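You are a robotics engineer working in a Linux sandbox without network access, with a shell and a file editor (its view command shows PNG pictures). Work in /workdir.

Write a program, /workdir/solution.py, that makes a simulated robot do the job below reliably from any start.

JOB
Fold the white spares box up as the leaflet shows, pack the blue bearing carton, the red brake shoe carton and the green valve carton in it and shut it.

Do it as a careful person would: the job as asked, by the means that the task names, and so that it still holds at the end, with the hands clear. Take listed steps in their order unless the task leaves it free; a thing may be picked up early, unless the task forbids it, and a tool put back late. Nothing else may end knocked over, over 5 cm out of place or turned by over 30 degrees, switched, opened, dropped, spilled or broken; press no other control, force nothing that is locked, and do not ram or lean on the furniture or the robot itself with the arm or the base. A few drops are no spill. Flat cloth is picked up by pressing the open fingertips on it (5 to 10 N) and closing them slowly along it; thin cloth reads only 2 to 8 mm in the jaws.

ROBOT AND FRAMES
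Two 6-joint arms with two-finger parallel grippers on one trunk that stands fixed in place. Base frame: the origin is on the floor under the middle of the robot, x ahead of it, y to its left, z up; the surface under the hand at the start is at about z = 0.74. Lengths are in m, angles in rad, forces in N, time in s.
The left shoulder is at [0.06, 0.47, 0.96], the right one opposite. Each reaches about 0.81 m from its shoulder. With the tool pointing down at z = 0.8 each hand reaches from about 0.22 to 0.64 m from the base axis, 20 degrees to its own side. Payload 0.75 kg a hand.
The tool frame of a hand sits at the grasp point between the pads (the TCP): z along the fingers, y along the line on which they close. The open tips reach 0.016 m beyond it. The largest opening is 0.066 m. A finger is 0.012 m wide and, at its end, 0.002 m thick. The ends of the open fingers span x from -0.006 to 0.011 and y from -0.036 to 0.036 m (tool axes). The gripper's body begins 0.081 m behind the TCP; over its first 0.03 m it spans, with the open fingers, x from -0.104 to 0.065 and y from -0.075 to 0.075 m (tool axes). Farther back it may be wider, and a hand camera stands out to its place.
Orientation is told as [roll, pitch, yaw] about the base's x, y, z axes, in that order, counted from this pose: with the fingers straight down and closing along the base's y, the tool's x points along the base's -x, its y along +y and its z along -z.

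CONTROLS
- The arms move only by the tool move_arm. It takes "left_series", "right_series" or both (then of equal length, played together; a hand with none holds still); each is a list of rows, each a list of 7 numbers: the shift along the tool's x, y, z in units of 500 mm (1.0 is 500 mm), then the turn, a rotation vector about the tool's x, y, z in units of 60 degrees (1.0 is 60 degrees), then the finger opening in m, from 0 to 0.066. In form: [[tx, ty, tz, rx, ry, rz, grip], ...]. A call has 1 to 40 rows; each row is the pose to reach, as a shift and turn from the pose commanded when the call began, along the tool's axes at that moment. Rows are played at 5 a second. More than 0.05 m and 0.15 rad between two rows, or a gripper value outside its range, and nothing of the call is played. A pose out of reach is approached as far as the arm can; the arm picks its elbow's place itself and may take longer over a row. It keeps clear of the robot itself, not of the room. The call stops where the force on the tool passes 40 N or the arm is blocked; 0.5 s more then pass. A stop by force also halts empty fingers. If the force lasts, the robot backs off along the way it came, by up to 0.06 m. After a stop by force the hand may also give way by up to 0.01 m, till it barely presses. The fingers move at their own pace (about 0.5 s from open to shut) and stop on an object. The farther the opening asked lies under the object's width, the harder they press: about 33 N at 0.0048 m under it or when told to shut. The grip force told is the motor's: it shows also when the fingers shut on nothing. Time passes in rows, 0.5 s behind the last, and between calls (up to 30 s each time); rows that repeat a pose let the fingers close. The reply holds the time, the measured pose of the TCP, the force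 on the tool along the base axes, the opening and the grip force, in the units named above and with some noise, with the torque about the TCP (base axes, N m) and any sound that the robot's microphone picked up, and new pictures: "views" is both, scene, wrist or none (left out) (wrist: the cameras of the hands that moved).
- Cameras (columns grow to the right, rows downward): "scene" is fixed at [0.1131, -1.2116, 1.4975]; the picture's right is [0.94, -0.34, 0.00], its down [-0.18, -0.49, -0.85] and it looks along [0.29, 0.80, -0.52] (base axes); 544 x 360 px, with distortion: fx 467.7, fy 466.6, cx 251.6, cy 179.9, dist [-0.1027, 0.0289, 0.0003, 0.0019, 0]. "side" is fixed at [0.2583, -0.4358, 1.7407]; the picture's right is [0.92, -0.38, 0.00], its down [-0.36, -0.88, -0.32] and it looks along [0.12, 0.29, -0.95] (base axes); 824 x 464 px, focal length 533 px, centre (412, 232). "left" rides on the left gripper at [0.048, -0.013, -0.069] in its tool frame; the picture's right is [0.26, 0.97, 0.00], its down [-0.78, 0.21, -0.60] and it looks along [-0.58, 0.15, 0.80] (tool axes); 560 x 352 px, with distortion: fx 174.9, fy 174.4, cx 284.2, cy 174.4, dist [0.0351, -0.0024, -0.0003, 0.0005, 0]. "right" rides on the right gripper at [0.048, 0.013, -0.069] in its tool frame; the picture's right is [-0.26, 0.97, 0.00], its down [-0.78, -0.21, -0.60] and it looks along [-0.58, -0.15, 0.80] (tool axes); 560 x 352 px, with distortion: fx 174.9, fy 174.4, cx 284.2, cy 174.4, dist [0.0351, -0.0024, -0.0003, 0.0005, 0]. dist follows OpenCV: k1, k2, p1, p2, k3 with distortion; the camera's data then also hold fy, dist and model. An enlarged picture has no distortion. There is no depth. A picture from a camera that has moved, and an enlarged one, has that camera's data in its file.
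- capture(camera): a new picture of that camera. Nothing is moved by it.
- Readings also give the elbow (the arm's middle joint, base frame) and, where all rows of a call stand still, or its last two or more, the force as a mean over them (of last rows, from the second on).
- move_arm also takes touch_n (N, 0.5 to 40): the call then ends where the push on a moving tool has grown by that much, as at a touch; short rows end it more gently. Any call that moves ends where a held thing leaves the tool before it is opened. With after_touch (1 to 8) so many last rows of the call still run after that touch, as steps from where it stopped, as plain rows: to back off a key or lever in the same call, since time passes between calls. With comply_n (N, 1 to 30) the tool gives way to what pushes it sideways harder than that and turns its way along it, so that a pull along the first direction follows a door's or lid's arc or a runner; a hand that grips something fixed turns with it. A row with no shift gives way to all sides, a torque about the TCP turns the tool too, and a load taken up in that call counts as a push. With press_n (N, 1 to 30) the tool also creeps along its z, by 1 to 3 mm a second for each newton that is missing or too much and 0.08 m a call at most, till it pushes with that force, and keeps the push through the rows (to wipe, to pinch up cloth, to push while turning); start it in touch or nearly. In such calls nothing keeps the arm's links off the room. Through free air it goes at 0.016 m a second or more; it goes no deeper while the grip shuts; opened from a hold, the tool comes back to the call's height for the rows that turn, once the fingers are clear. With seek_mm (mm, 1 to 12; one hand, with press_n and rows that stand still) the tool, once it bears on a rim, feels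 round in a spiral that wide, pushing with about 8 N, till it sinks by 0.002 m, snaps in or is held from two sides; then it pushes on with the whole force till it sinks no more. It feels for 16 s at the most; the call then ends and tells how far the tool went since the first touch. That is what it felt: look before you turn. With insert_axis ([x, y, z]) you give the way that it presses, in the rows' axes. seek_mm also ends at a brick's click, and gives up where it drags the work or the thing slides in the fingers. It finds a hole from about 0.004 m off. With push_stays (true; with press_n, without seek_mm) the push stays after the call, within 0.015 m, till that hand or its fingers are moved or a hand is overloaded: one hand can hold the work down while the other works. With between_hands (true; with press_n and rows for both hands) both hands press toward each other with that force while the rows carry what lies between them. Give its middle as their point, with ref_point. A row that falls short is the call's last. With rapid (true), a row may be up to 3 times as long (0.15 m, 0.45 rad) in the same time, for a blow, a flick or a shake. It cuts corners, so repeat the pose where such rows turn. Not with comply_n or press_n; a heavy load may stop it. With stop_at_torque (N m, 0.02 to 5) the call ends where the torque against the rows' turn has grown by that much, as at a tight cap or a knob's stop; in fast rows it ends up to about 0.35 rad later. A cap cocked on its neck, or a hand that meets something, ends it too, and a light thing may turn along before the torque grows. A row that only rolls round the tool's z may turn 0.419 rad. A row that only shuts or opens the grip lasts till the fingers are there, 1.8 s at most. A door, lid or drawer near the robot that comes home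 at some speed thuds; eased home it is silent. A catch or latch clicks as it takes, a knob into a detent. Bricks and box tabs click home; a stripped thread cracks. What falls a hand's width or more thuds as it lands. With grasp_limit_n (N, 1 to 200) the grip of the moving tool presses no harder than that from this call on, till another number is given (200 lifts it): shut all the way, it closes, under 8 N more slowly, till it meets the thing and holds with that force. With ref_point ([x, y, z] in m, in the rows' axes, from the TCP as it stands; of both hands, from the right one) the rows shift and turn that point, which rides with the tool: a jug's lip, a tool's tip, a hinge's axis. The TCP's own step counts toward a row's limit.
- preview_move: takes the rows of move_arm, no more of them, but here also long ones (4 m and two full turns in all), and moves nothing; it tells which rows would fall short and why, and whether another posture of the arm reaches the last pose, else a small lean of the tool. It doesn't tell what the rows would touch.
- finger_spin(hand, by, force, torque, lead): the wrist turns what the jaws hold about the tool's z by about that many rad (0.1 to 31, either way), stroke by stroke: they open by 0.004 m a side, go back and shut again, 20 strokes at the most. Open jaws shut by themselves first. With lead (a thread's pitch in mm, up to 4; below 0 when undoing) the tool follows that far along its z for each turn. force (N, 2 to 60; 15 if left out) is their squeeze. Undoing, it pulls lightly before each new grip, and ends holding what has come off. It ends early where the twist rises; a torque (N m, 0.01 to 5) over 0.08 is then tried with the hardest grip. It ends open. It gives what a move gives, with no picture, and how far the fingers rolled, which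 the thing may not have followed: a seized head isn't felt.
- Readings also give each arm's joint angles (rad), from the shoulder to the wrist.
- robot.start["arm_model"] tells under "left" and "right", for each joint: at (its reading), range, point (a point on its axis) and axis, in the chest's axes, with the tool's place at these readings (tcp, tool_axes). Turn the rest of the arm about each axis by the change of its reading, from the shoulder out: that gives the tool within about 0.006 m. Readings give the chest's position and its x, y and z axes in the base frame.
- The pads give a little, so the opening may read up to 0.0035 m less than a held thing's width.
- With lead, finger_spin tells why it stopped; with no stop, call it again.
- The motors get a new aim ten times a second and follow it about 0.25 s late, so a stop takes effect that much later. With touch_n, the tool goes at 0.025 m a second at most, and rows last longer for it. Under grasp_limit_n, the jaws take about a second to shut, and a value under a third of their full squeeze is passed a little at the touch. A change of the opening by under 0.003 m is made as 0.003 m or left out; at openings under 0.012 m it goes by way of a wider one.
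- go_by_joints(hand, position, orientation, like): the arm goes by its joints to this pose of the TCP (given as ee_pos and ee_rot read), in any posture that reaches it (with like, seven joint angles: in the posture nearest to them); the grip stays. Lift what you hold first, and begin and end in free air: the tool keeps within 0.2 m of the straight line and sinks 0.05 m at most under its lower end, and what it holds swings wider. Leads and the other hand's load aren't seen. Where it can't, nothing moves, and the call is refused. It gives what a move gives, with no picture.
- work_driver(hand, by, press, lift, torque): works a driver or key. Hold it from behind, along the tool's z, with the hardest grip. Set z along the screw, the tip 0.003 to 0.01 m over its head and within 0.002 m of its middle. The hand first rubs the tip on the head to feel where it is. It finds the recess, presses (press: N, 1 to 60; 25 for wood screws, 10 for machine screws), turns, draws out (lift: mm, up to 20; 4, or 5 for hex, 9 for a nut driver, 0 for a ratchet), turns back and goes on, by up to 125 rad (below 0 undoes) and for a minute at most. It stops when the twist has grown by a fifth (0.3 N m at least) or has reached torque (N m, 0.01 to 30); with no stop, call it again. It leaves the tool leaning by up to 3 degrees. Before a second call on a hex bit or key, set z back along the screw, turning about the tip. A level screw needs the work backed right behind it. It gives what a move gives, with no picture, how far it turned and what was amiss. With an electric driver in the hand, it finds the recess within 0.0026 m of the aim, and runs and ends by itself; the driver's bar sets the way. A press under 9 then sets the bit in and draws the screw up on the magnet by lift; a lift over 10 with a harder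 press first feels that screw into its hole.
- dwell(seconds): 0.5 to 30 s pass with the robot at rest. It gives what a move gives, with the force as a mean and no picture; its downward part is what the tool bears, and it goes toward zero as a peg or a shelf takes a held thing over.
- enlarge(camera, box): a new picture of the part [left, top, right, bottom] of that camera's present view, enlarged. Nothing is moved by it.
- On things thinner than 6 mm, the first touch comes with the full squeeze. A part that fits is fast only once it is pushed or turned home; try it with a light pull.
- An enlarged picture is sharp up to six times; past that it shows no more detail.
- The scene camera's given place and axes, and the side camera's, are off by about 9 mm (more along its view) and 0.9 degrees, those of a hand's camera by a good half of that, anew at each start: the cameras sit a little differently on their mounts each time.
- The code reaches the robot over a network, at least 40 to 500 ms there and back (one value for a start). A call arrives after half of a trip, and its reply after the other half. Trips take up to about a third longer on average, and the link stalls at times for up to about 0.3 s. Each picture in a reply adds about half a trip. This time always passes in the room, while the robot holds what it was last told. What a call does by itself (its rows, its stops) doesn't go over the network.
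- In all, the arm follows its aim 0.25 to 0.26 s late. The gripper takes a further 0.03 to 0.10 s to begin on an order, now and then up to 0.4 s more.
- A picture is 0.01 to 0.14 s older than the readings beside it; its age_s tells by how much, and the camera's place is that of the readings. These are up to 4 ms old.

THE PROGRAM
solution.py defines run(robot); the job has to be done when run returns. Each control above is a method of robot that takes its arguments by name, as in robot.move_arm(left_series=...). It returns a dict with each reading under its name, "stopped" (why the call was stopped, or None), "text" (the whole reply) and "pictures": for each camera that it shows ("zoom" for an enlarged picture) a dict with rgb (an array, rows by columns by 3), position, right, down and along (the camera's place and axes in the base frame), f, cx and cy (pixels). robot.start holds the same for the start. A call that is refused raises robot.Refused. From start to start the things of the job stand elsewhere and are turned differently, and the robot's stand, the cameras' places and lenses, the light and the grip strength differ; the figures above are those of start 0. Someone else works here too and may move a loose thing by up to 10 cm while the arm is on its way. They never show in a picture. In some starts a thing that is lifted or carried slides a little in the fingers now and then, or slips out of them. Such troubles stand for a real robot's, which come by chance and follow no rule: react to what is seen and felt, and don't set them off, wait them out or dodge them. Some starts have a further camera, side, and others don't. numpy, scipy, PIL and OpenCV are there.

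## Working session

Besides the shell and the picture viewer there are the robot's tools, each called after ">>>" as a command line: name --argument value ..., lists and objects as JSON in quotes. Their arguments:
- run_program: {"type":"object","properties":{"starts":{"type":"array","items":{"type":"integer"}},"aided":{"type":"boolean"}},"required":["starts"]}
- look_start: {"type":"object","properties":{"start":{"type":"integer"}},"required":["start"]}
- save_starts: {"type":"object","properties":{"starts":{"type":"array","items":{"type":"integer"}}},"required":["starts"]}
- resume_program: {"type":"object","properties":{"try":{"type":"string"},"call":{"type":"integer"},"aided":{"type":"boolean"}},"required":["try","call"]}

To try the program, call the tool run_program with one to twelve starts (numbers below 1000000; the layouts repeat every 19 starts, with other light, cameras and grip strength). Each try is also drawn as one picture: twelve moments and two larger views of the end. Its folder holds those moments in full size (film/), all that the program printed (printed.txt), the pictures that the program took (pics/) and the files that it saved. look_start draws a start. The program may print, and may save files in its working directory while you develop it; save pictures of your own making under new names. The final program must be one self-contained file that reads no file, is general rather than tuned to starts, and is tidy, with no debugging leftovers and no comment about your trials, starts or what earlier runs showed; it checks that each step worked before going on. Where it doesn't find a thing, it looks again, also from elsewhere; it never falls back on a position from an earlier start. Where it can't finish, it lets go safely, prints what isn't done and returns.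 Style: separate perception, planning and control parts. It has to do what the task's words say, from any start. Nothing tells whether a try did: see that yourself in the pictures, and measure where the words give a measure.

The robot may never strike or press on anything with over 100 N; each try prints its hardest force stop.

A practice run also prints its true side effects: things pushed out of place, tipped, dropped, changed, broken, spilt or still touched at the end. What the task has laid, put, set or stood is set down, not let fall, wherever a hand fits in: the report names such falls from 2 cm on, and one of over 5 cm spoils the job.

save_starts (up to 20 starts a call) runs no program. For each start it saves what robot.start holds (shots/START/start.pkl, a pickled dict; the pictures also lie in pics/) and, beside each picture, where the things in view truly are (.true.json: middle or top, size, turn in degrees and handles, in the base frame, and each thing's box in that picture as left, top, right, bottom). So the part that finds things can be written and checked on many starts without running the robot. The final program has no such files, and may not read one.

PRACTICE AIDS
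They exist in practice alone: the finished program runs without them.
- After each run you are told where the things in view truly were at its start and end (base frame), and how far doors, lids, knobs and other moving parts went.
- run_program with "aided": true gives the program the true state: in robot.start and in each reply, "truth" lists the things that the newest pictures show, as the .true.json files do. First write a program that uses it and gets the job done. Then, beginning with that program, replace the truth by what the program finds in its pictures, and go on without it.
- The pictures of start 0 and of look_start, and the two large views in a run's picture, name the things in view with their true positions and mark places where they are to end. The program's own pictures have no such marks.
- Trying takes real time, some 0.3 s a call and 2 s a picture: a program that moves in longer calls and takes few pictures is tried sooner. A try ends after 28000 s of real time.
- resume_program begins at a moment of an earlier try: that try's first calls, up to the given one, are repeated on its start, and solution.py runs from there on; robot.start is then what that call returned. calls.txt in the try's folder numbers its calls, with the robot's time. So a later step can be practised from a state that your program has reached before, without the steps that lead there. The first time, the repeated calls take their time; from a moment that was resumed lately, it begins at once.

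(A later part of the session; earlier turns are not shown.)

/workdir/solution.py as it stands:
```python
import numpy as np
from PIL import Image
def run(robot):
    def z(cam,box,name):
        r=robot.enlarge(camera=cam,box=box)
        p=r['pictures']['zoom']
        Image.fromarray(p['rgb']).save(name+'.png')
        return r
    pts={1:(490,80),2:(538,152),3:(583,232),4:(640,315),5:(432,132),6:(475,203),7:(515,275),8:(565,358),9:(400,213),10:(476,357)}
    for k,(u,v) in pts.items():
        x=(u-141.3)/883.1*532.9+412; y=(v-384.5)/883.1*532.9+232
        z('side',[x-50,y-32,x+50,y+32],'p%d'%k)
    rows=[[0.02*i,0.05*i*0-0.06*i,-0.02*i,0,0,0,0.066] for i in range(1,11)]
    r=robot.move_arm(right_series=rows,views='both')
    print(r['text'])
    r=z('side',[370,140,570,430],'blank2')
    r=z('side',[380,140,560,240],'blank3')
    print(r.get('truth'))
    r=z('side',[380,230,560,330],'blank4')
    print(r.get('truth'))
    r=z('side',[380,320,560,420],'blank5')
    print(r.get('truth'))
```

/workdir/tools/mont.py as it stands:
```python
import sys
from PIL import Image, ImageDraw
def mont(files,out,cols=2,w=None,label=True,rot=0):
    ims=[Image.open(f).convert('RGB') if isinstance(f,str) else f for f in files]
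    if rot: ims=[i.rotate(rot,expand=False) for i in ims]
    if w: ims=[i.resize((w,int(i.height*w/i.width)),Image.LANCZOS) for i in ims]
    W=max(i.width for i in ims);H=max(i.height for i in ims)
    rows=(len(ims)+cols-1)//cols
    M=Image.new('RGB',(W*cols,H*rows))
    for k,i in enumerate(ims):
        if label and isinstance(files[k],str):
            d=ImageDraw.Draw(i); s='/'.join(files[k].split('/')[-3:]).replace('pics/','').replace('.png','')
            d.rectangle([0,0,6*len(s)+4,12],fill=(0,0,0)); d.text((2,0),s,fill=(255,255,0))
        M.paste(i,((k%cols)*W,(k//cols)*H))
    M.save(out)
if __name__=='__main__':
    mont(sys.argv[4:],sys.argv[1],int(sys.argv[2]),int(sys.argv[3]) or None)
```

View /workdir/v/a.png

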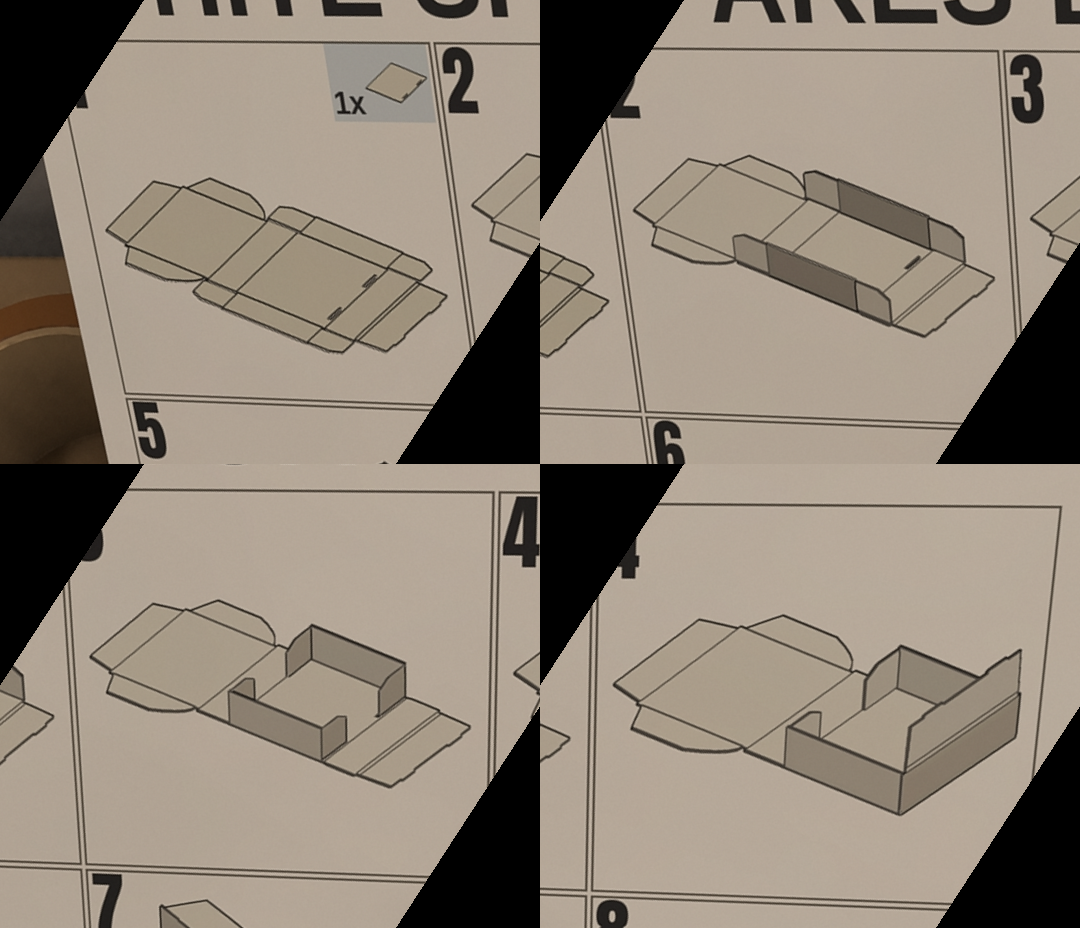

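View /workdir/v/b.png

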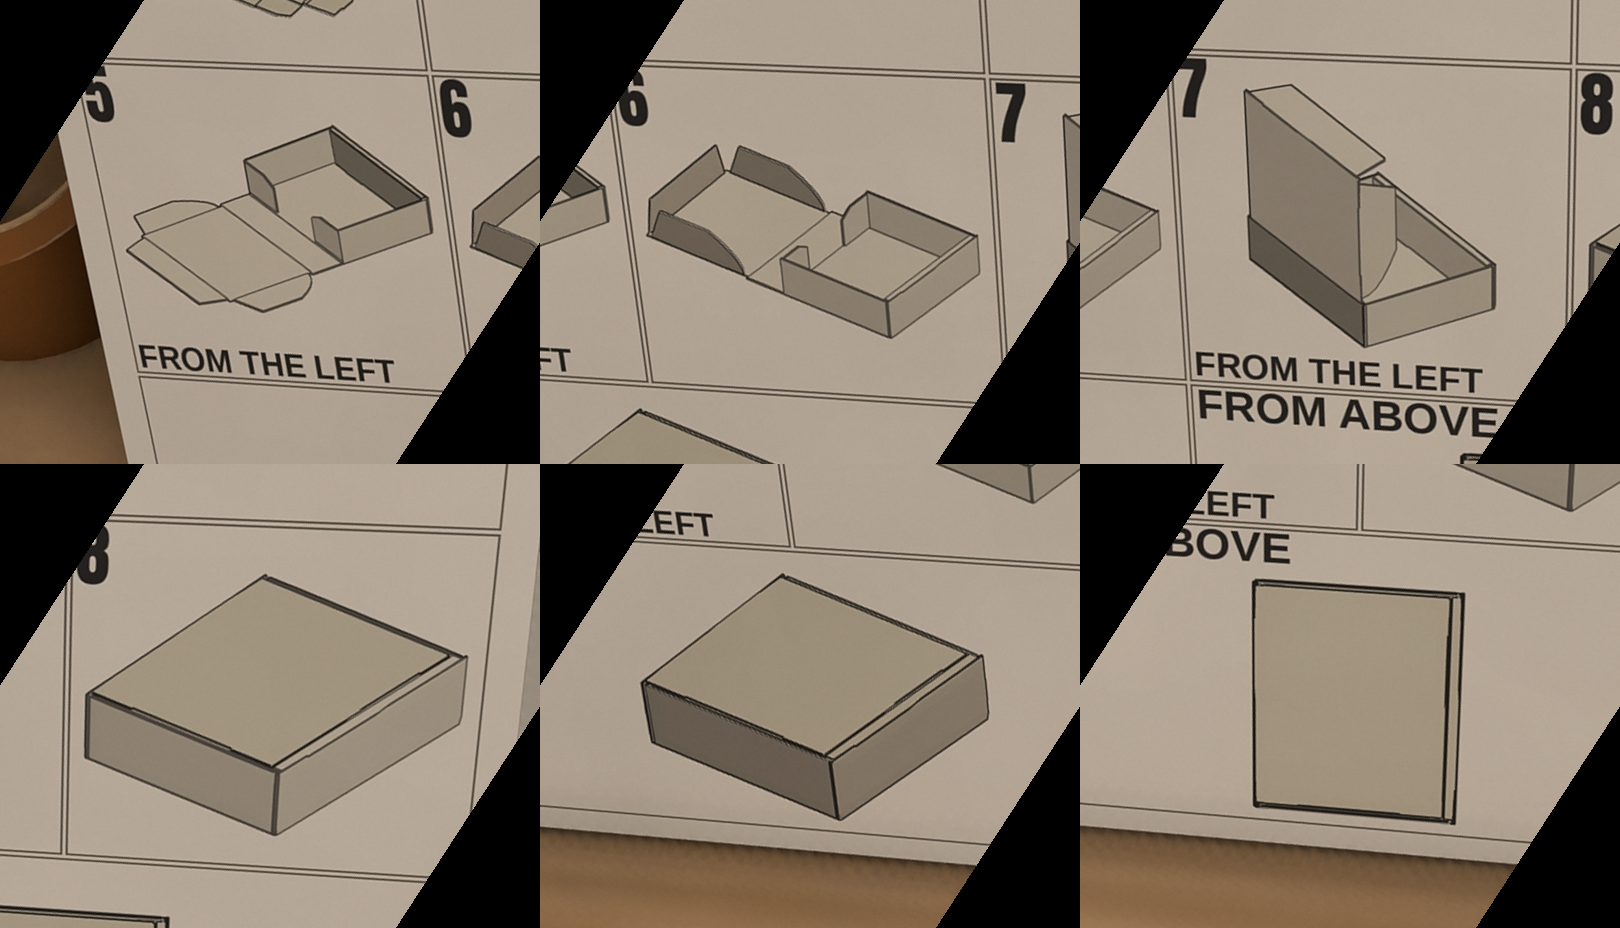

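View /workdir/runs/003_start0/blank2.png

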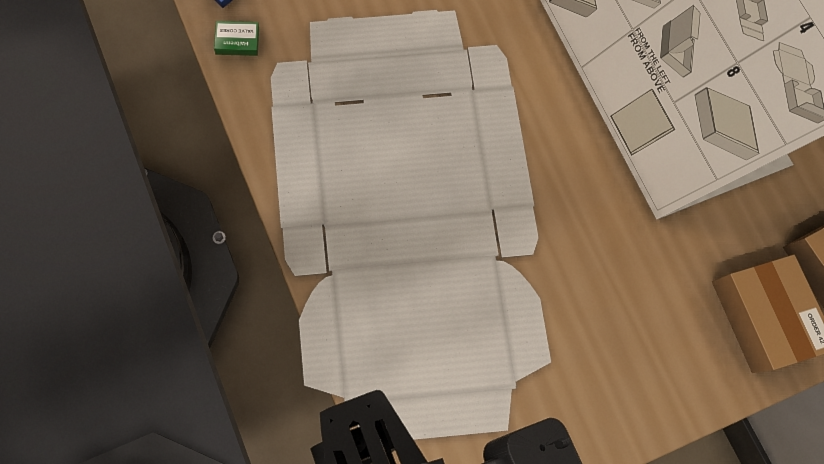

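```bash
cd /workdir; python3 - <<'E'
import sys,json,glob,pickle; sys.path.insert(0,'tools')
from mont import *
import numpy as np
mont(['shots/%d/pics/000_side.png'%k for k in range(0,9)],'v/a.png',3,620)
mont(['shots/%d/pics/000_side.png'%k for k in range(9,19)],'v/b.png',3,620)
mont(['shots/%d/pics/000_scene.png'%k for k in range(0,19)],'v/c.png',4,460)
for k in range(19):
    T={}
    for f in glob.glob('shots/%d/pics/*.true.json'%k):
        j=json.load(open(f))
        if k==0 and 'side' in f: print(str(j)[:400])
        for t in (j if isinstance(j,list) else j['things']): T[t['name']]=t
    s=pickle.load(open('shots/%d/start.pkl'%k,'rb'))
    b=T['white spares box']
    print(k,b['centre'],b['size'],b['yaw'],[(n[0],T[n]['centre'][:2],T[n]['yaw']) for n in ['blue bearing carton','red brake shoe carton','green valve carton'] if n in T], s['pictures']['scene']['position'].round(2), s['pictures']['side']['position'].round(2))
E
```

```text
{'time_s': 0.0, 'things': [{'name': 'white spares box', 'centre': [0.474, -0.168, 0.741], 'size': [0.203, 0.163, 0.003], 'yaw': 163.0, 'tilt': 0, 'foot_top_z': [0.74, 0.743], 'box': [410, 195, 520, 282]}, {'name': 'blue bearing carton', 'centre': [0.361, 0.139, 0.749], 'size': [0.06, 0.045, 0.018], 'yaw': 21.0, 'tilt': 0, 'foot_top_z': [0.74, 0.758], 'box': [337, 111, 373, 145]}, {'name': 'white s
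0 [0.474, -0.168, 0.741] [0.203, 0.163, 0.003] 163.0 [('b', [0.361, 0.139], 21.0), ('r', [0.565, 0.133], 143.0), ('g', [0.342, 0.055], 156.0)] [ 0.11 -1.21  1.5 ] [ 0.26 -0.44  1.74]
1 [0.399, -0.121, 0.741] [0.203, 0.163, 0.003] 173.0 [('b', [0.57, 0.213], -126.0), ('r', [0.559, 0.107], -120.0), ('g', [0.418, 0.196], -174.0)] [ 0.11 -0.77  1.36] [ 0.24 -0.2   1.75]
2 [0.447, -0.09, 0.741] [0.203, 0.163, 0.003] -178.0 [('b', [0.384, 0.256], 119.0), ('r', [0.655, 0.271], -70.0), ('g', [0.486, 0.228], -70.0)] [0.12 0.4  1.61] [ 0.01 -0.21  2.07]
3 [0.408, -0.093, 0.741] [0.203, 0.163, 0.003] 161.0 [('b', [0.329, 0.227], 151.0), ('r', [0.618, 0.261], -11.0), ('g', [0.424, 0.23], 26.0)] [ 0.08 -0.68  1.48] [ 0.67 -0.15  1.75]
4 [0.382, -0.072, 0.741] [0.203, 0.163, 0.003] -168.0 [('b', [0.297, 0.164], 71.0), ('r', [0.452, 0.236], 125.0), ('g', [0.654, 0.217], 50.0)] [ 0.26 -0.7   1.51] [ 0.08 -0.16  2.1 ]
5 [0.43, -0.124, 0.741] [0.203, 0.163, 0.003] -169.0 [('b', [0.436, 0.123], 57.0), ('r', [0.467, 0.232], -118.0), ('g', [0.554, 0.141], 77.0)] [ 0.72 -0.8   1.34] [0.27 0.18 1.72]
6 [0.465, -0.078, 0.741] [0.203, 0.163, 0.003] -167.0 [('b', [0.474, 0.309], 87.0), ('r', [0.422, 0.232], -10.0), ('g', [0.639, 0.15], 103.0)] [-0.1  -1.01  2.1 ] [0.25 0.09 1.76]
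7 [0.401, -0.135, 0.741] [0.203, 0.163, 0.003] -159.0 [('b', [0.592, 0.085], -136.0), ('r', [0.37, 0.16], 50.0), ('g', [0.483, 0.133], 67.0)] [ 0.22 -0.84  1.41] [ 0.24 -0.18  1.77]
8 [0.379, -0.065, 0.741] [0.203, 0.163, 0.003] 176.0 [('b', [0.342, 0.287], -153.0), ('r', [0.615, 0.103], 151.0), ('g', [0.647, 0.198], -63.0)] [ 0.14 -0.73  1.43] [ 0.24 -0.03  1.8 ]
9 [0.42, -0.123, 0.741] [0.203, 0.163, 0.003] 168.0 [('b', [0.577, 0.089], 13.0), ('r', [0.442, 0.21], 23.0), ('g', [0.593, 0.209], -141.0)] [ 0.2  -0.71  1.48] [ 0.3  -0.15  1.76]
10 [0.429, -0.116, 0.741] [0.203, 0.163, 0.003] 162.0 [('b', [0.37, 0.15], 15.0), ('r', [0.39, 0.242], 164.0), ('g', [0.52, 0.217], 27.0)] [0.05 0.29 1.59] [ 0.49 -0.32  1.72]
11 [0.388, -0.193, 0.741] [0.203, 0.163, 0.003] -168.0 [('b', [0.476, 0.068], -160.0), ('r', [0.321, 0.146], -36.0), ('g', [0.495, 0.155], 14.0)] [-0.06 -1.06  1.63] [ 0.2  -0.19  1.76]
12 [0.399, -0.092, 0.741] [0.203, 0.163, 0.003] -170.0 [('b', [0.573, 0.081], -76.0), ('r', [0.368, 0.18], -60.0), ('g', [0.508, 0.16], 95.0)] [ 0.21 -0.81  1.33] [ 0.13 -0.22  2.06]
13 [0.404, -0.007, 0.741] [0.203, 0.163, 0.003] 157.0 [('b', [0.299, 0.227], -175.0), ('r', [0.319, 0.3], 16.0), ('g', [0.569, 0.26], -44.0)] [-0.    0.4   1.57] [ 0.21 -0.27  1.71]
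14 [0.412, -0.08, 0.741] [0.203, 0.163, 0.003] -178.0 [('b', [0.394, 0.205], -106.0), ('r', [0.492, 0.198], 65.0), ('g', [0.638, 0.104], 80.0)] [ 0.75 -0.62  1.45] [0.23 0.16 1.72]
15 [0.451, -0.132, 0.741] [0.203, 0.163, 0.003] 174.0 [('b', [0.444, 0.27], 96.0), ('r', [0.469, 0.134], 119.0), ('g', [0.58, 0.256], -63.0)] [ 0.25 -0.78  1.4 ] [ 0.14 -0.44  2.04]
16 [0.401, -0.106, 0.741] [0.203, 0.163, 0.003] 169.0 [('b', [0.616, 0.297], -146.0), ('r', [0.415, 0.164], -63.0), ('g', [0.437, 0.338], -147.0)] [ 0.21 -0.79  1.35] [ 0.2  -0.3   1.74]
17 [0.455, -0.188, 0.741] [0.203, 0.163, 0.003] -178.0 [('b', [0.502, 0.142], -167.0), ('r', [0.394, 0.109], -108.0), ('g', [0.281, 0.011], 119.0)] [0.18 0.65 1.81] [ 0.16 -0.24  1.77]
18 [0.452, -0.117, 0.741] [0.203, 0.163, 0.003] -175.0 [('b', [0.409, 0.3], -103.0), ('r', [0.433, 0.146], -33.0), ('g', [0.6, 0.219], 132.0)] [ 0.24 -0.62  1.59] [ 0.04 -0.08  2.11]
```

View /workdir/v/a.png

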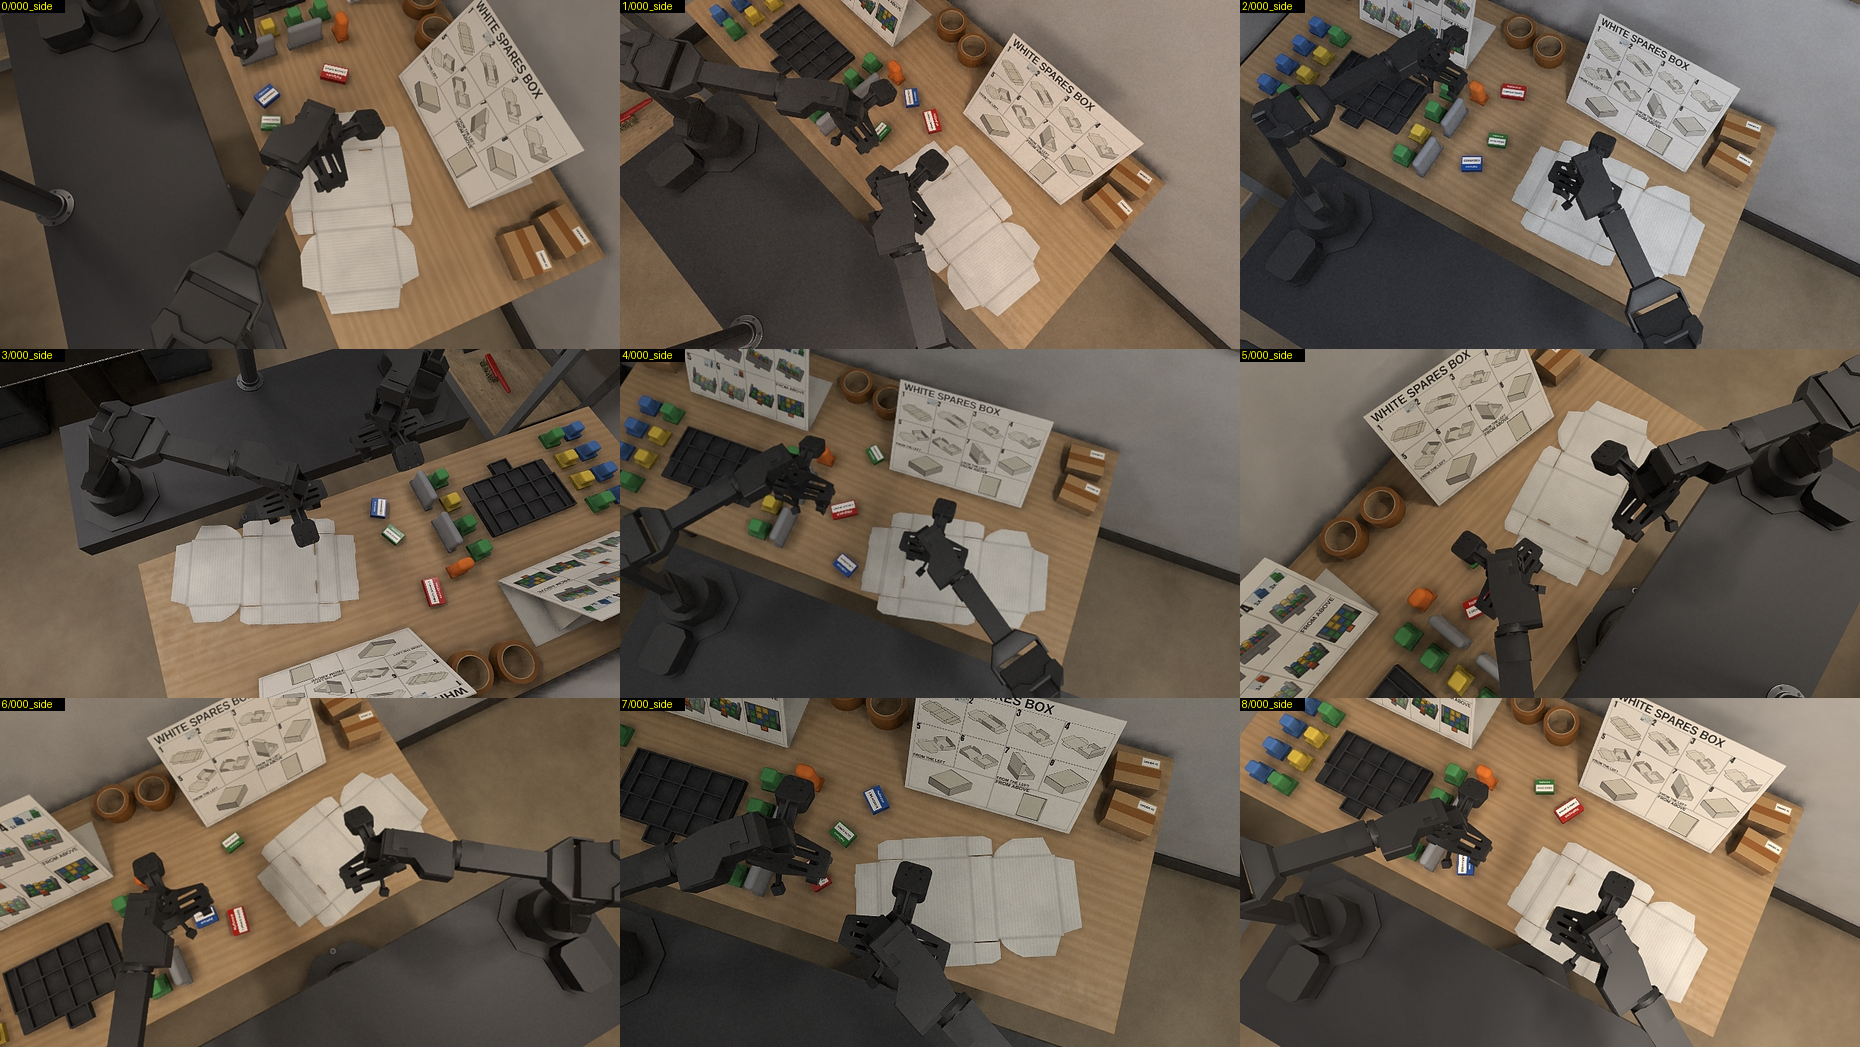

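View /workdir/v/c.png

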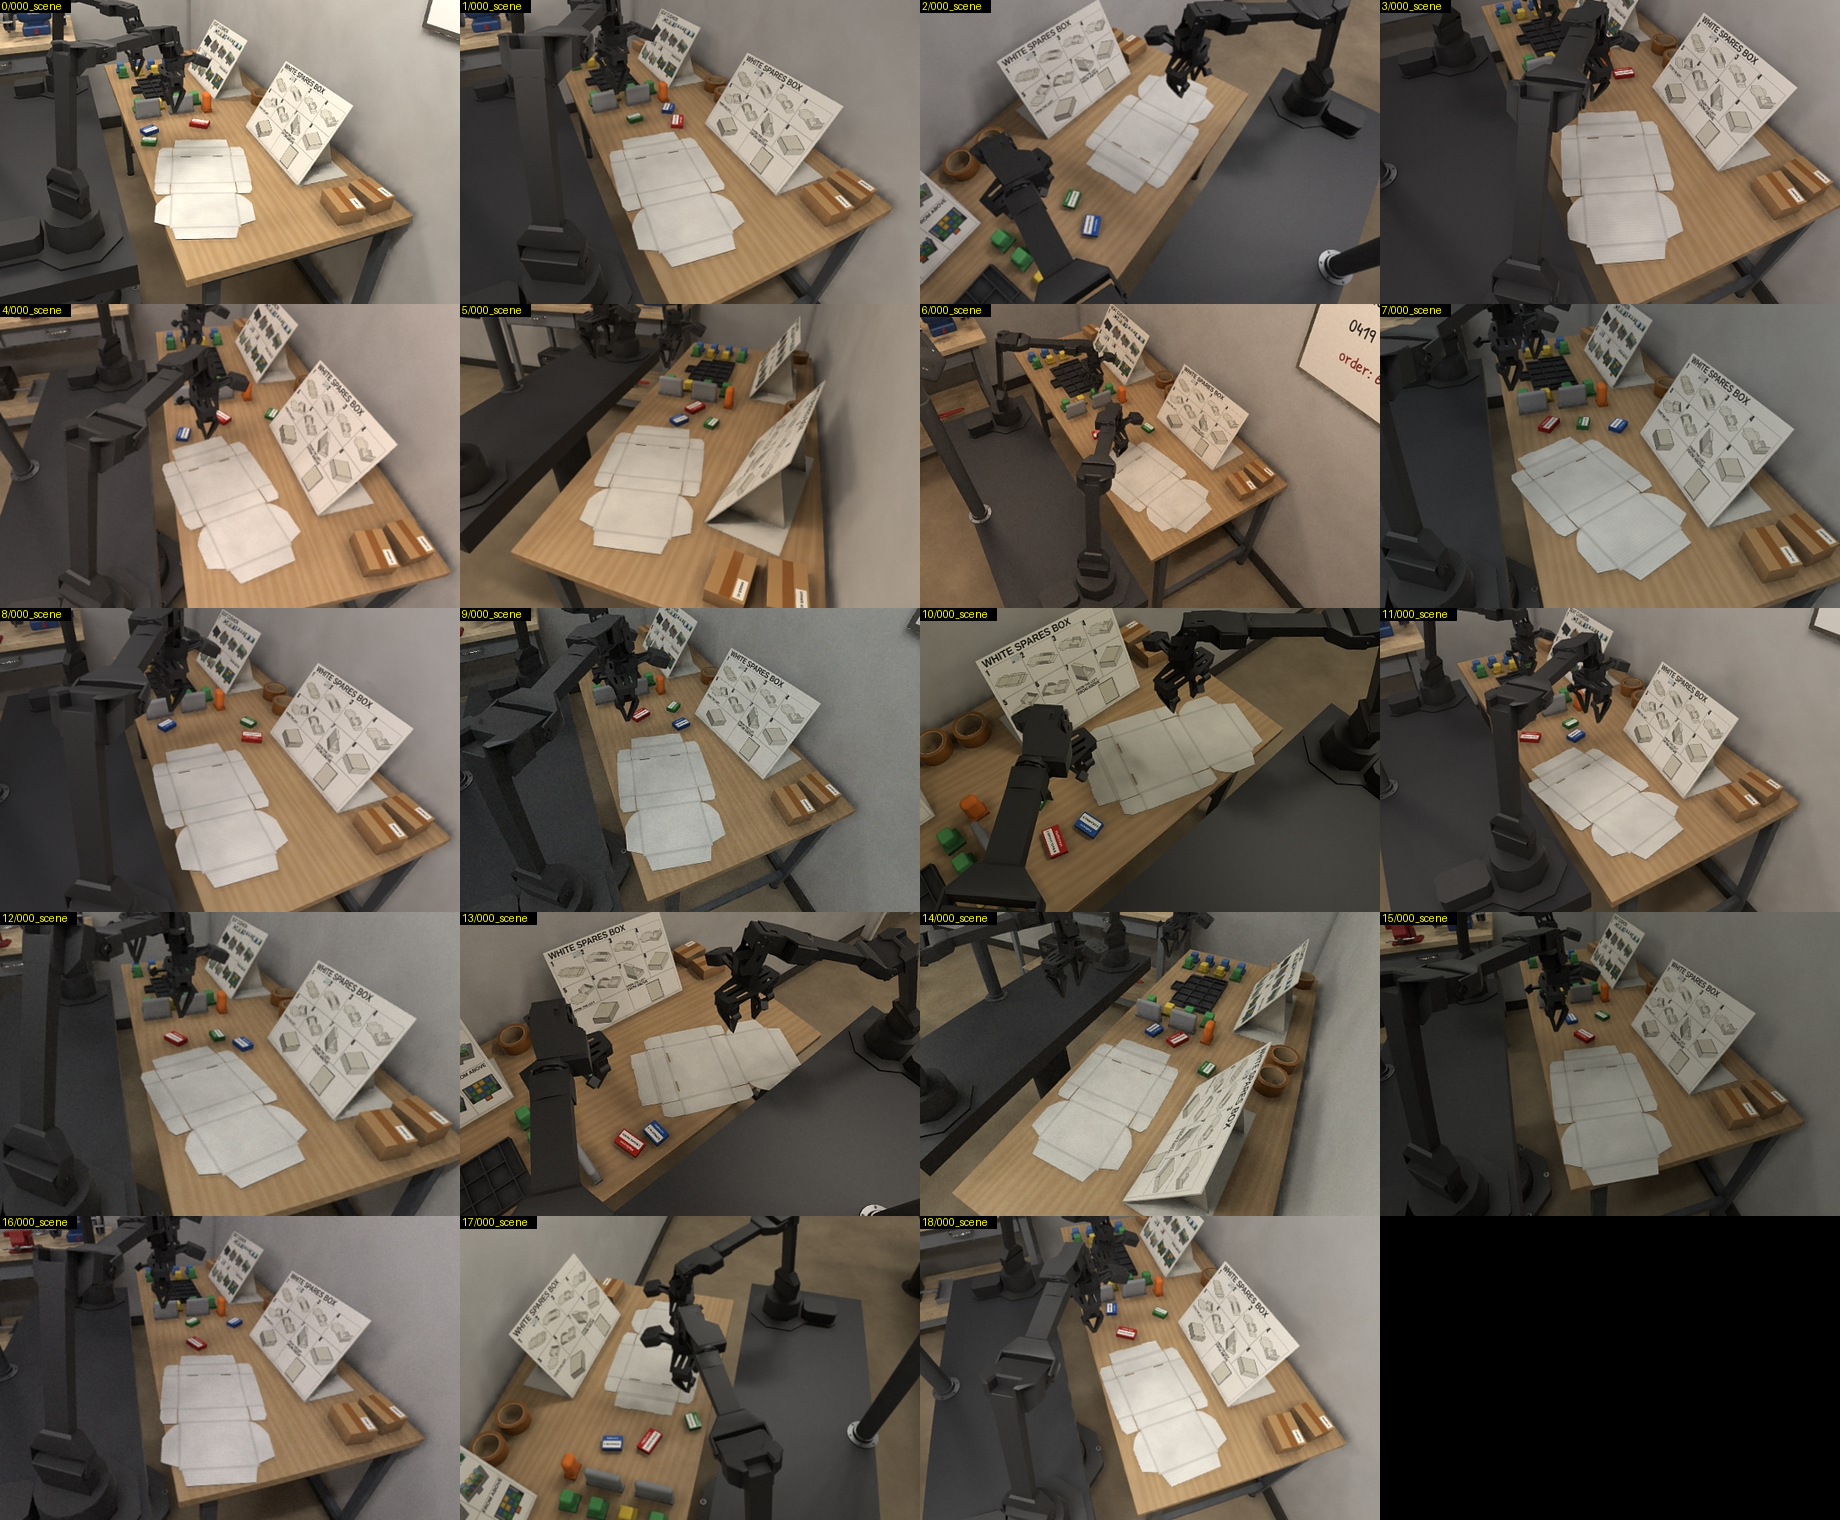

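```bash
cd /workdir; head -30 runs/003_start0/printed.txt | cut -c1-400; pip list 2>/dev/null; which gcc g++ cc; python3 - <<'E'
import sys,json,glob,pickle
import numpy as np
from collections import defaultdict
D=defaultdict(list)
for k in range(19):
    T={}
    for f in glob.glob('shots/%d/pics/*.true.json'%k):
        for t in json.load(open(f))['things']: T[t['name']]=t
    b=T['white spares box']; a=np.radians(b['yaw']-180); R=np.array([[np.cos(a),np.sin(a),0],[-np.sin(a),np.cos(a),0],[0,0,1]])
    for n,t in T.items():
        if n.startswith('white spares box '):
            for key in ['centre','pivot','top']:
                if key in t: D[n[17:],key].append(R@(np.array(t[key])-b['centre']))
        else: D[n,'z'].append(np.r_[t.get('foot_top_z',[0,0]),0])
for k in sorted(D): print(k,len(D[k]),(np.mean(D[k],0)*1000).round(1),(np.std(D[k],0)*1000).round(1))
for k in range(19):
    s=pickle.load(open('shots/%d/start.pkl'%k,'rb'))
    print(k,s['left_ee_pos'],s['left_ee_rot'],s['right_ee_pos'],s['right_ee_rot'],s['chest position'],s['arm_model']['left']['point'][1],[(c,p['rgb'].shape[:2],p['f']) for c,p in s['pictures'].items()])
E
```

```text
time: 10.8
left_ee_pos: [0.3249, 0.1372, 1.0097]
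left_ee_rot: [0.014, 0.011, -0.004]
left_wrist_force: [-0.7, 2.1, -1.2]
left_torque: [-0.12, -0.03, -0.02]
left_opening: 0.0661
left_grasp_force: 0.0
left_joint angles: [0.899, 0.243, 0.0, 1.419, 0.0, 1.496, 0.894]
left_elbow: [0.141, 0.3681, 1.2372]
right_ee_pos: [0.2689, -0.4984, 1.1131]
right_ee_rot: [0.007, 0.023, 0.002]
right_wrist_force: [1.0, -0.3, -5.1]
right_torque: [-0.02, -0.22, 0.0]
right_opening: 0.0661
right_grasp_force: 0.0
right_joint angles: [-0.138, -0.457, 0.0, 1.836, 0.003, 1.787, -0.141]
right_elbow: [-0.0179, -0.4591, 1.2561]
right joints allow a turn about the tool's z of: [3.142, -2.793]
chest position: [-0.0001, -0.0001, 0.96]
chest axes: [[1.0, 0.0, 0.0], [0.0, 1.0, 0.0], [0.0, 0.0, 1.0]]
[{'name': 'white spares box', 'centre': [0.474, -0.168, 0.741], 'size': [0.203, 0.163, 0.003], 'yaw': 163.0, 'tilt': 0, 'foot_top_z': [0.74, 0.743]}, {'name': 'blue bearing carton', 'centre': [0.361, 0.139, 0.749], 'size': [0.06, 0.045, 0.018], 'yaw': 21.0, 'tilt': 0, 'foot_top_z': [0.74, 0.758]}, {'name': 'white spares box inside', 'top': [0.473, -0.17, 0.743], 'size': [0.176, 0.126], 'yaw': 163.
[{'name': 'white spares box', 'centre': [0.474, -0.168, 0.741], 'size': [0.203, 0.163, 0.003], 'yaw': 163.0, 'tilt': 0, 'foot_top_z': [0.74, 0.743]}, {'name': 'blue bearing carton', 'centre': [0.361, 0.139, 0.749], 'size': [0.06, 0.045, 0.018], 'yaw': 21.0, 'tilt': 0, 'foot_top_z': [0.74, 0.758]}, {'name': 'white spares box inside', 'top': [0.473, -0.17, 0.743], 'size': [0.176, 0.126], 'yaw': 163.
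[{'name': 'white spares box', 'centre': [0.474, -0.168, 0.741], 'size': [0.203, 0.163, 0.003], 'yaw': 163.0, 'tilt': 0, 'foot_top_z': [0.74, 0.743]}, {'name': 'blue bearing carton', 'centre': [0.361, 0.139, 0.749], 'size': [0.06, 0.045, 0.018], 'yaw': 21.0, 'tilt': 0, 'foot_top_z': [0.74, 0.758]}, {'name': 'white spares box inside', 'top': [0.473, -0.17, 0.743], 'size': [0.176, 0.126], 'yaw': 163.
('back wall', 'centre') 15 [-1.000e-01 -1.084e+02  0.000e+00] [0.6 0.4 0. ]
('back wall', 'pivot') 15 [ -0.  -81.7   0. ] [0.7 0.4 0. ]
('blue bearing carton', 'z') 19 [740. 758.   0.] [0. 0. 0.]
('front wall', 'centre') 16 [1.000e-01 1.082e+02 0.000e+00] [0.6 0.3 0. ]
('front wall', 'pivot') 16 [-0.  81.4  0. ] [0.7 0.4 0. ]
('green foam cell', 'z') 11 [740. 796.   0.] [0. 0. 0.]
('green valve carton', 'z') 19 [740. 758.   0.] [0. 0. 0.]
('grey hip guide', 'z') 16 [740. 822.   0.] [0. 0. 0.]
('inner wall', 'centre') 14 [ -0.  167.3   0. ] [1.  0.4 0. ]
('inner wall', 'pivot') 14 [-1.000e-01  1.413e+02  0.000e+00] [0.8 0.4 0. ]
('inside', 'top') 19 [-0.  -1.9  2. ] [0.4 0.4 0. ]
('left back ear', 'centre') 6 [ 127.8 -107.7    0. ] [0.7 1.  0. ]
('left back ear', 'pivot') 6 [128.8 -78.2   0. ] [0.8 0.8 0. ]
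('left front ear', 'centre') 5 [128.4 107.1   0. ] [0.5 0.5 0. ]
('left front ear', 'pivot') 5 [129.   77.7   0. ] [0.4 0.4 0. ]
('left side', 'centre') 7 [128.  -0.   0.] [0.2 0.9 0. ]
('left side', 'pivot') 7 [ 1.012e+02 -1.000e-01  0.000e+00] [0.4 0.6 0. ]
('lid', 'centre') 8 [  -0.3 -211.3    0. ] [1.  0.3 0. ]
('lid', 'pivot') 8 [-1.000e-01 -1.349e+02  0.000e+00] [0.9 0.3 0. ]
('orange knee pommel', 'z') 4 [740. 825.   0.] [0. 0. 0.]
('red brake shoe carton', 'z') 19 [740. 758.   0.] [0. 0. 0.]
('right back ear', 'centre') 18 [-128.2 -107.6    0. ] [0.7 0.8 0. ]
('right back ear', 'pivot') 18 [-128.8  -78.2    0. ] [0.6 0.8 0. ]
('right front ear', 'centre') 18 [-127.9  107.6    0. ] [0.6 0.7 0. ]
('right front ear', 'pivot') 18 [-128.7   78.4    0. ] [0.5 0.7 0. ]
('right lid wing', 'centre') 7 [-117.8 -214.8    0. ] [0.9 0.5 0. ]
('right lid wing', 'pivot') 7 [ -97.2 -211.6    0. ] [0.7 0.5 0. ]
('right side', 'centre') 18 [-128.2    0.     0. ] [0.4 0.8 0. ]
('right side', 'pivot') 18 [-101.6   -0.     0. ] [0.4 0.6 0. ]
('wall top', 'centre') 14 [  0.  138.2   0. ] [0.7 0.3 0. ]
('wall top', 'pivot') 14 [ -0.  134.5   0. ] [0.9 0.4 0. ]
('white spares box', 'z') 19 [740. 743.   0.] [0. 0. 0.]
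('yellow foam cell', 'z') 10 [740. 784.   0.] [0. 0. 0.]
0 [0.3249, 0.1374, 1.0093] [0.012, 0.01, -0.004] [0.3659, -0.1989, 1.014] [-0.009, 0.012, 0.003] [-0.0001, -0.0001, 0.96] [0.06, 0.47, 0.0] [('scene', (360, 544), 467.7), ('right', (352, 560), 174.9), ('left', (352, 560), 174.9), ('side', (464, 824), 532.9)]
1 [0.3284, 0.1293, 0.9959] [0.014, 0.01, -0.003] [0.2774, -0.0803, 1.0385] [-0.014, 0.007, 0.005] [0.0, -0.0001, 0.9603] [0.06, 0.47, 0.0] [('scene', (360, 544), 357.5), ('right', (352, 560), 174.9), ('left', (352, 560), 174.9), ('side', (464, 824), 445.1)]
2 [0.4487, 0.3371, 1.0044] [0.006, 0.014, 0.0] [0.3359, -0.1064, 1.0476] [-0.012, 0.01, 0.007] [-0.0001, -0.0, 0.9601] [0.06, 0.47, 0.0] [('scene', (360, 544), 364.7), ('right', (352, 560), 174.9), ('left', (352, 560), 174.9), ('side', (464, 824), 637.4)]
3 [0.3081, 0.1734, 1.0631] [0.012, 0.009, -0.002] [0.3484, -0.0508, 0.978] [-0.014, 0.008, 0.005] [0.0, 0.0, 0.96] [0.06, 0.47, 0.0] [('scene', (360, 544), 407.1), ('right', (352, 560), 174.9), ('left', (352, 560), 174.9), ('side', (464, 824), 472.8)]
4 [0.3534, 0.2219, 1.0567] [0.007, 0.012, -0.002] [0.3401, -0.0901, 0.9968] [-0.014, 0.009, 0.007] [-0.0, 0.0002, 0.9599] [0.06, 0.47, 0.0] [('scene', (360, 544), 369.9), ('right', (352, 560), 174.9), ('left', (352, 560), 174.9), ('side', (464, 824), 637.4)]
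5 [0.3891, 0.149, 0.9646] [0.01, 0.012, -0.005] [0.2771, -0.081, 1.0634] [-0.016, 0.007, 0.005] [0.0001, -0.0, 0.96] [0.06, 0.47, 0.0] [('scene', (360, 544), 364.5), ('right', (352, 560), 174.9), ('left', (352, 560), 174.9), ('side', (464, 824), 508.5)]
6 [0.4358, 0.2909, 0.999] [0.005, 0.012, 0.0] [0.3375, -0.1008, 0.9995] [-0.012, 0.009, 0.003] [0.0001, 0.0, 0.96] [0.06, 0.47, 0.0] [('scene', (360, 544), 467.7), ('right', (352, 560), 174.9), ('left', (352, 560), 174.9), ('side', (464, 824), 475.2)]
7 [0.3364, 0.1058, 1.0443] [0.012, 0.009, -0.004] [0.2643, -0.1174, 1.0679] [-0.01, 0.007, 0.005] [0.0002, 0.0002, 0.9601] [0.06, 0.47, 0.0] [('scene', (360, 544), 419.0), ('right', (352, 560), 174.9), ('left', (352, 560), 174.9), ('side', (464, 824), 585.6)]
8 [0.3454, 0.2353, 0.9898] [0.01, 0.01, -0.002] [0.2784, -0.0752, 1.0651] [-0.014, 0.007, 0.004] [-0.0002, 0.0001, 0.96] [0.06, 0.47, 0.0] [('scene', (360, 544), 370.9), ('right', (352, 560), 174.9), ('left', (352, 560), 174.9), ('side', (464, 824), 509.4)]
9 [0.3239, 0.1401, 1.0124] [0.012, 0.012, -0.003] [0.3186, -0.1515, 1.0626] [-0.012, 0.01, 0.003] [0.0, -0.0001, 0.9601] [0.06, 0.47, 0.0] [('scene', (360, 544), 327.6), ('right', (352, 560), 174.9), ('left', (352, 560), 174.9), ('side', (464, 824), 534.8)]
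10 [0.3786, 0.1745, 0.9849] [0.009, 0.011, -0.005] [0.3858, -0.1564, 0.9844] [-0.01, 0.011, 0.005] [0.0001, -0.0001, 0.9601] [0.06, 0.47, 0.0] [('scene', (360, 544), 417.1), ('right', (352, 560), 174.9), ('left', (352, 560), 174.9), ('side', (464, 824), 447.4)]
11 [0.3272, 0.1323, 1.0269] [0.012, 0.011, -0.002] [0.3794, -0.2399, 1.0515] [-0.007, 0.014, 0.006] [-0.0001, 0.0, 0.9601] [0.06, 0.47, 0.0] [('scene', (360, 544), 467.7), ('right', (352, 560), 174.9), ('left', (352, 560), 174.9), ('side', (464, 824), 610.5)]
12 [0.2662, 0.1135, 1.0663] [0.014, 0.007, -0.003] [0.3404, -0.0901, 0.9952] [-0.014, 0.011, 0.002] [-0.0, 0.0002, 0.9601] [0.06, 0.47, 0.0] [('scene', (360, 544), 400.8), ('right', (352, 560), 174.9), ('left', (352, 560), 174.9), ('side', (464, 824), 637.4)]
13 [0.3417, 0.3545, 1.0573] [0.007, 0.012, -0.002] [0.2881, -0.0148, 1.0483] [-0.017, 0.007, 0.004] [-0.0, -0.0001, 0.96] [0.06, 0.47, 0.0] [('scene', (360, 544), 369.0), ('right', (352, 560), 174.9), ('left', (352, 560), 174.9), ('side', (464, 824), 460.8)]
14 [0.4035, 0.3046, 1.0333] [0.005, 0.012, -0.002] [0.2747, -0.088, 1.0508] [-0.012, 0.007, 0.007] [-0.0, 0.0003, 0.9602] [0.06, 0.47, 0.0] [('scene', (360, 544), 350.2), ('right', (352, 560), 174.9), ('left', (352, 560), 174.9), ('side', (464, 824), 427.5)]
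15 [0.3708, 0.1907, 1.0018] [0.009, 0.011, -0.003] [0.3264, -0.1338, 1.0107] [-0.012, 0.009, 0.005] [-0.0001, 0.0001, 0.96] [0.06, 0.47, 0.0] [('scene', (360, 544), 341.4), ('right', (352, 560), 174.9), ('left', (352, 560), 174.9), ('side', (464, 824), 579.9)]
16 [0.343, 0.2385, 1.0726] [0.009, 0.011, -0.002] [0.2826, -0.0585, 1.0409] [-0.01, 0.007, 0.005] [-0.0, 0.0001, 0.9599] [0.06, 0.47, 0.0] [('scene', (360, 544), 347.7), ('right', (352, 560), 174.9), ('left', (352, 560), 174.9), ('side', (464, 824), 386.8)]
17 [0.2799, 0.0656, 1.0508] [0.014, 0.01, -0.004] [0.3635, -0.2027, 0.9671] [-0.007, 0.014, 0.004] [-0.0001, -0.0, 0.9602] [0.06, 0.47, 0.0] [('scene', (360, 544), 467.7), ('right', (352, 560), 174.9), ('left', (352, 560), 174.9), ('side', (464, 824), 595.0)]
18 [0.3738, 0.1854, 1.0147] [0.01, 0.01, -0.002] [0.2813, -0.0604, 1.0532] [-0.01, 0.009, 0.007] [-0.0, 0.0, 0.9599] [0.06, 0.47, 0.0] [('scene', (360, 544), 347.0), ('right', (352, 560), 174.9), ('left', (352, 560), 174.9), ('side', (464, 824), 637.4)]which: no gcc in (/usr/local/sbin:/usr/local/bin:/usr/sbin:/usr/bin:/sbin:/bin)
which: no g++ in (/usr/local/sbin:/usr/local/bin:/usr/sbin:/usr/bin:/sbin:/bin)
which: no cc in (/usr/local/sbin:/usr/local/bin:/usr/sbin:/usr/bin:/sbin:/bin)
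```

>>> save_starts --starts '[19,20,21,22,23,1000,1001,1002,1003,1004,50005,50006,50007,50008,777009,777010,777011,777012,777013,777014]'

```text
shots/19: start.pkl, pics/000_scene.true.json, pics/000_right.true.json, pics/000_left.true.json, pics/000_side.true.json
shots/20: start.pkl, pics/000_scene.true.json, pics/000_right.true.json, pics/000_left.true.json, pics/000_side.true.json
shots/21: start.pkl, pics/000_scene.true.json, pics/000_right.true.json, pics/000_left.true.json, pics/000_side.true.json
shots/22: start.pkl, pics/000_scene.true.json, pics/000_right.true.json, pics/000_left.true.json, pics/000_side.true.json
shots/23: start.pkl, pics/000_scene.true.json, pics/000_right.true.json, pics/000_left.true.json, pics/000_side.true.json
shots/1000: start.pkl, pics/000_scene.true.json, pics/000_right.true.json, pics/000_left.true.json, pics/000_side.true.json
shots/1001: start.pkl, pics/000_scene.true.json, pics/000_right.true.json, pics/000_left.true.json, pics/000_side.true.json
shots/1002: start.pkl, pics/000_scene.true.json, pics/000_right.true.json, pics/000_left.true.json, pics/000_side.true.json
shots/1003: start.pkl, pics/000_scene.true.json, pics/000_right.true.json, pics/000_left.true.json, pics/000_side.true.json
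shots/1004: start.pkl, pics/000_scene.true.json, pics/000_right.true.json, pics/000_left.true.json, pics/000_side.true.json
shots/50005: start.pkl, pics/000_scene.true.json, pics/000_right.true.json, pics/000_left.true.json, pics/000_side.true.json
shots/50006: start.pkl, pics/000_scene.true.json, pics/000_right.true.json, pics/000_left.true.json, pics/000_side.true.json
shots/50007: start.pkl, pics/000_scene.true.json, pics/000_right.true.json, pics/000_left.true.json, pics/000_side.true.json
shots/50008: start.pkl, pics/000_scene.true.json, pics/000_right.true.json, pics/000_left.true.json, pics/000_side.true.json
shots/777009: start.pkl, pics/000_scene.true.json, pics/000_right.true.json, pics/000_left.true.json, pics/000_side.true.json
shots/777010: start.pkl, pics/000_scene.true.json, pics/000_right.true.json, pics/000_left.true.json, pics/000_side.true.json
shots/777011: start.pkl, pics/000_scene.true.json, pics/000_right.true.json, pics/000_left.true.json, pics/000_side.true.json
shots/777012: start.pkl, pics/000_scene.true.json, pics/000_right.true.json, pics/000_left.true.json, pics/000_side.true.json
shots/777013: start.pkl, pics/000_scene.true.json, pics/000_right.true.json, pics/000_left.true.json, pics/000_side.true.json
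shots/777014: start.pkl, pics/000_scene.true.json, pics/000_right.true.json, pics/000_left.true.json, pics/000_side.true.json
```

```bash
cd /workdir; mkdir -p src exp; cat > src/base0.py <<'E'
import numpy as np, pickle, time
from PIL import Image
from scipy.spatial.transform import Rotation as Rot
R0=np.diag([-1.,1.,-1.])
def rpy(r): return Rot.from_euler('xyz',r).as_matrix()@R0
def rv(v): return Rot.from_rotvec(v).as_matrix()
def vr(R): return Rot.from_matrix(R).as_rotvec()
def unit(v): v=np.asarray(v,float); return v/np.linalg.norm(v)
def frame(z,y):
    z=unit(z); y=np.asarray(y,float); y=unit(y-z*(y@z)); return np.c_[np.cross(y,z),y,z]
LOG=[]
class Bot:
    def __init__(s,robot):
        s.r=robot; s.last=robot.start; s.n=0
        s.cmd={h:s.meas(h) for h in ('left','right')}
        s.grip={h:min(0.066,max(0,s.last[h+'_opening'])) for h in ('left','right')}
        s.log('start',{},robot.start)
    def meas(s,h): return np.array(s.last[h+'_ee_pos']),rpy(s.last[h+'_ee_rot'])
    def log(s,name,kw,r):
        LOG.append(dict(n=s.n,name=name,kw=kw,cmd=dict(s.cmd),reply={k:v for k,v in r.items() if k!='pictures'}))
        pickle.dump(LOG,open('log.pkl','wb'))
    def call(s,name,**kw):
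        r=getattr(s.r,name)(**kw); s.n+=1
        if 'left_ee_pos' in r: s.last=r
        s.log(name,kw,r); return r
    def rows(s,h,way,step,turn):
        p0,Q0=s.cmd[h]; p,Q,g=p0,Q0,s.grip[h]; out=[]
        for w in way:
            p1=np.array(w[0],float) if w[0] is not None else p; Q1=w[1] if len(w)>1 and w[1] is not None else Q; g1=w[2] if len(w)>2 and w[2] is not None else g
            d=vr(Q.T@Q1); n=max(1,int(np.ceil(max(np.linalg.norm(p1-p)/step,np.linalg.norm(d)/turn))))
            for i in range(1,n+1): out.append((p+(p1-p)*i/n,Q@rv(d*i/n),g1))
            p,Q,g=p1,Q1,g1
        return out
    def go(s,step=0.03,turn=0.12,left=None,right=None,**kw):
        P={h:s.rows(h,w,step,turn) for h,w in (('left',left),('right',right)) if w}
        n=max(map(len,P.values()))
        for h in P: P[h]+=[P[h][-1]]*(n-len(P[h]))
        for k in range(0,n,40):
            a=dict(kw)
            if k+40<n: a.pop('views',None)
            for h in P:
                p0,Q0=s.cmd[h]
                a[h+'_series']=[[float(x) for x in (*(Q0.T@(p-p0)/0.5),*(vr(Q0.T@Q)/np.radians(60)),g)] for p,Q,g in P[h][k:k+40]]
                p,Q,g=P[h][k:k+40][-1]; s.cmd[h]=(p,Q); s.grip[h]=g
            r=s.call('move_arm',**a)
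            if r['stopped']:
                print('STOP',s.n,r['stopped'])
                for h in P: s.cmd[h]=s.meas(h)
                break
        for h in P:
            p,Q=s.meas(h); print(s.n,h,'t',r['time'],'p',p,'err',((p-s.cmd[h][0])*1000).round(1),np.degrees(vr(Q@s.cmd[h][1].T)).round(1),'F',r[h+'_wrist_force'],'g',r[h+'_opening'])
        return r
    def zoom(s,cam,box): return s.call('enlarge',camera=cam,box=[float(b) for b in box])
    def zoom_at(s,cam,p,half):
        c=s.cams[cam]; d=np.array(p)-c['position']; z=d@c['along']; x=d@c['right']/z; y=d@c['down']/z
        k=c.get('dist',[0,0]); r2=x*x+y*y; m=1+k[0]*r2+k[1]*r2*r2
        u=c['cx']+c['f']*x*m; v=c['cy']+c['f']*y*m; h=c['f']*half/z
        return s.zoom(cam,[u-h*1.5,v-h,u+h*1.5,v+h])
E
cat > exp/e1.py <<'E'
def run(robot):
    b=Bot(robot); b.cams=robot.start['pictures']
    D=rpy([0,0,0])
    print(b.call('preview_move',right_series=[[0,0,0.1,0,0,0,0.05],[-1,0,0.1,0,0,0,0.05]])['text'])
    b.go(left=[([0.3,0.42,1.1],D)],right=[([0.2,-0.68,1.1],D)],views='both')
    for bx in ([370,140,570,430],[375,140,565,240],[375,230,565,330],[375,320,565,420]): b.zoom('side',bx)
    for bx in ([380,145,480,215],[460,140,560,210],[385,275,485,345],[470,265,570,335],[390,360,490,425],[470,350,570,415]): b.zoom('side',bx)
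    rng=np.random.default_rng(0)
    for h in ('right','left'):
        for i in range(14):
            sg=1 if h=='right' else -1
            p=[rng.uniform(0.3,0.55),rng.uniform(-0.35,-0.0) if h=='right' else rng.uniform(-0.15,0.0),rng.uniform(0.82,0.92)]
            if h=='left': p[0]=rng.uniform(0.3,0.48)
            az=np.arctan2(p[1]+sg*0.47,p[0]-0.06)
            tilt=rng.uniform(0,0.7) if h=='right' else rng.uniform(0.4,0.9)
            Q=rv([0,0,az+rng.uniform(-0.4,0.4)])@rv([0,-tilt,0])@rv([0,0,rng.uniform(-1.6,1.6)])@D
            b.go(**{h:[(p,Q,0.066 if i%3 else 0.0),(None,),(None,)]},views='wrist')
        b.go(**{h:[([0.3,-0.55*sg,1.1],D)]})
E
cat src/base0.py exp/e1.py > solution.py
```

```text
(no output)
```

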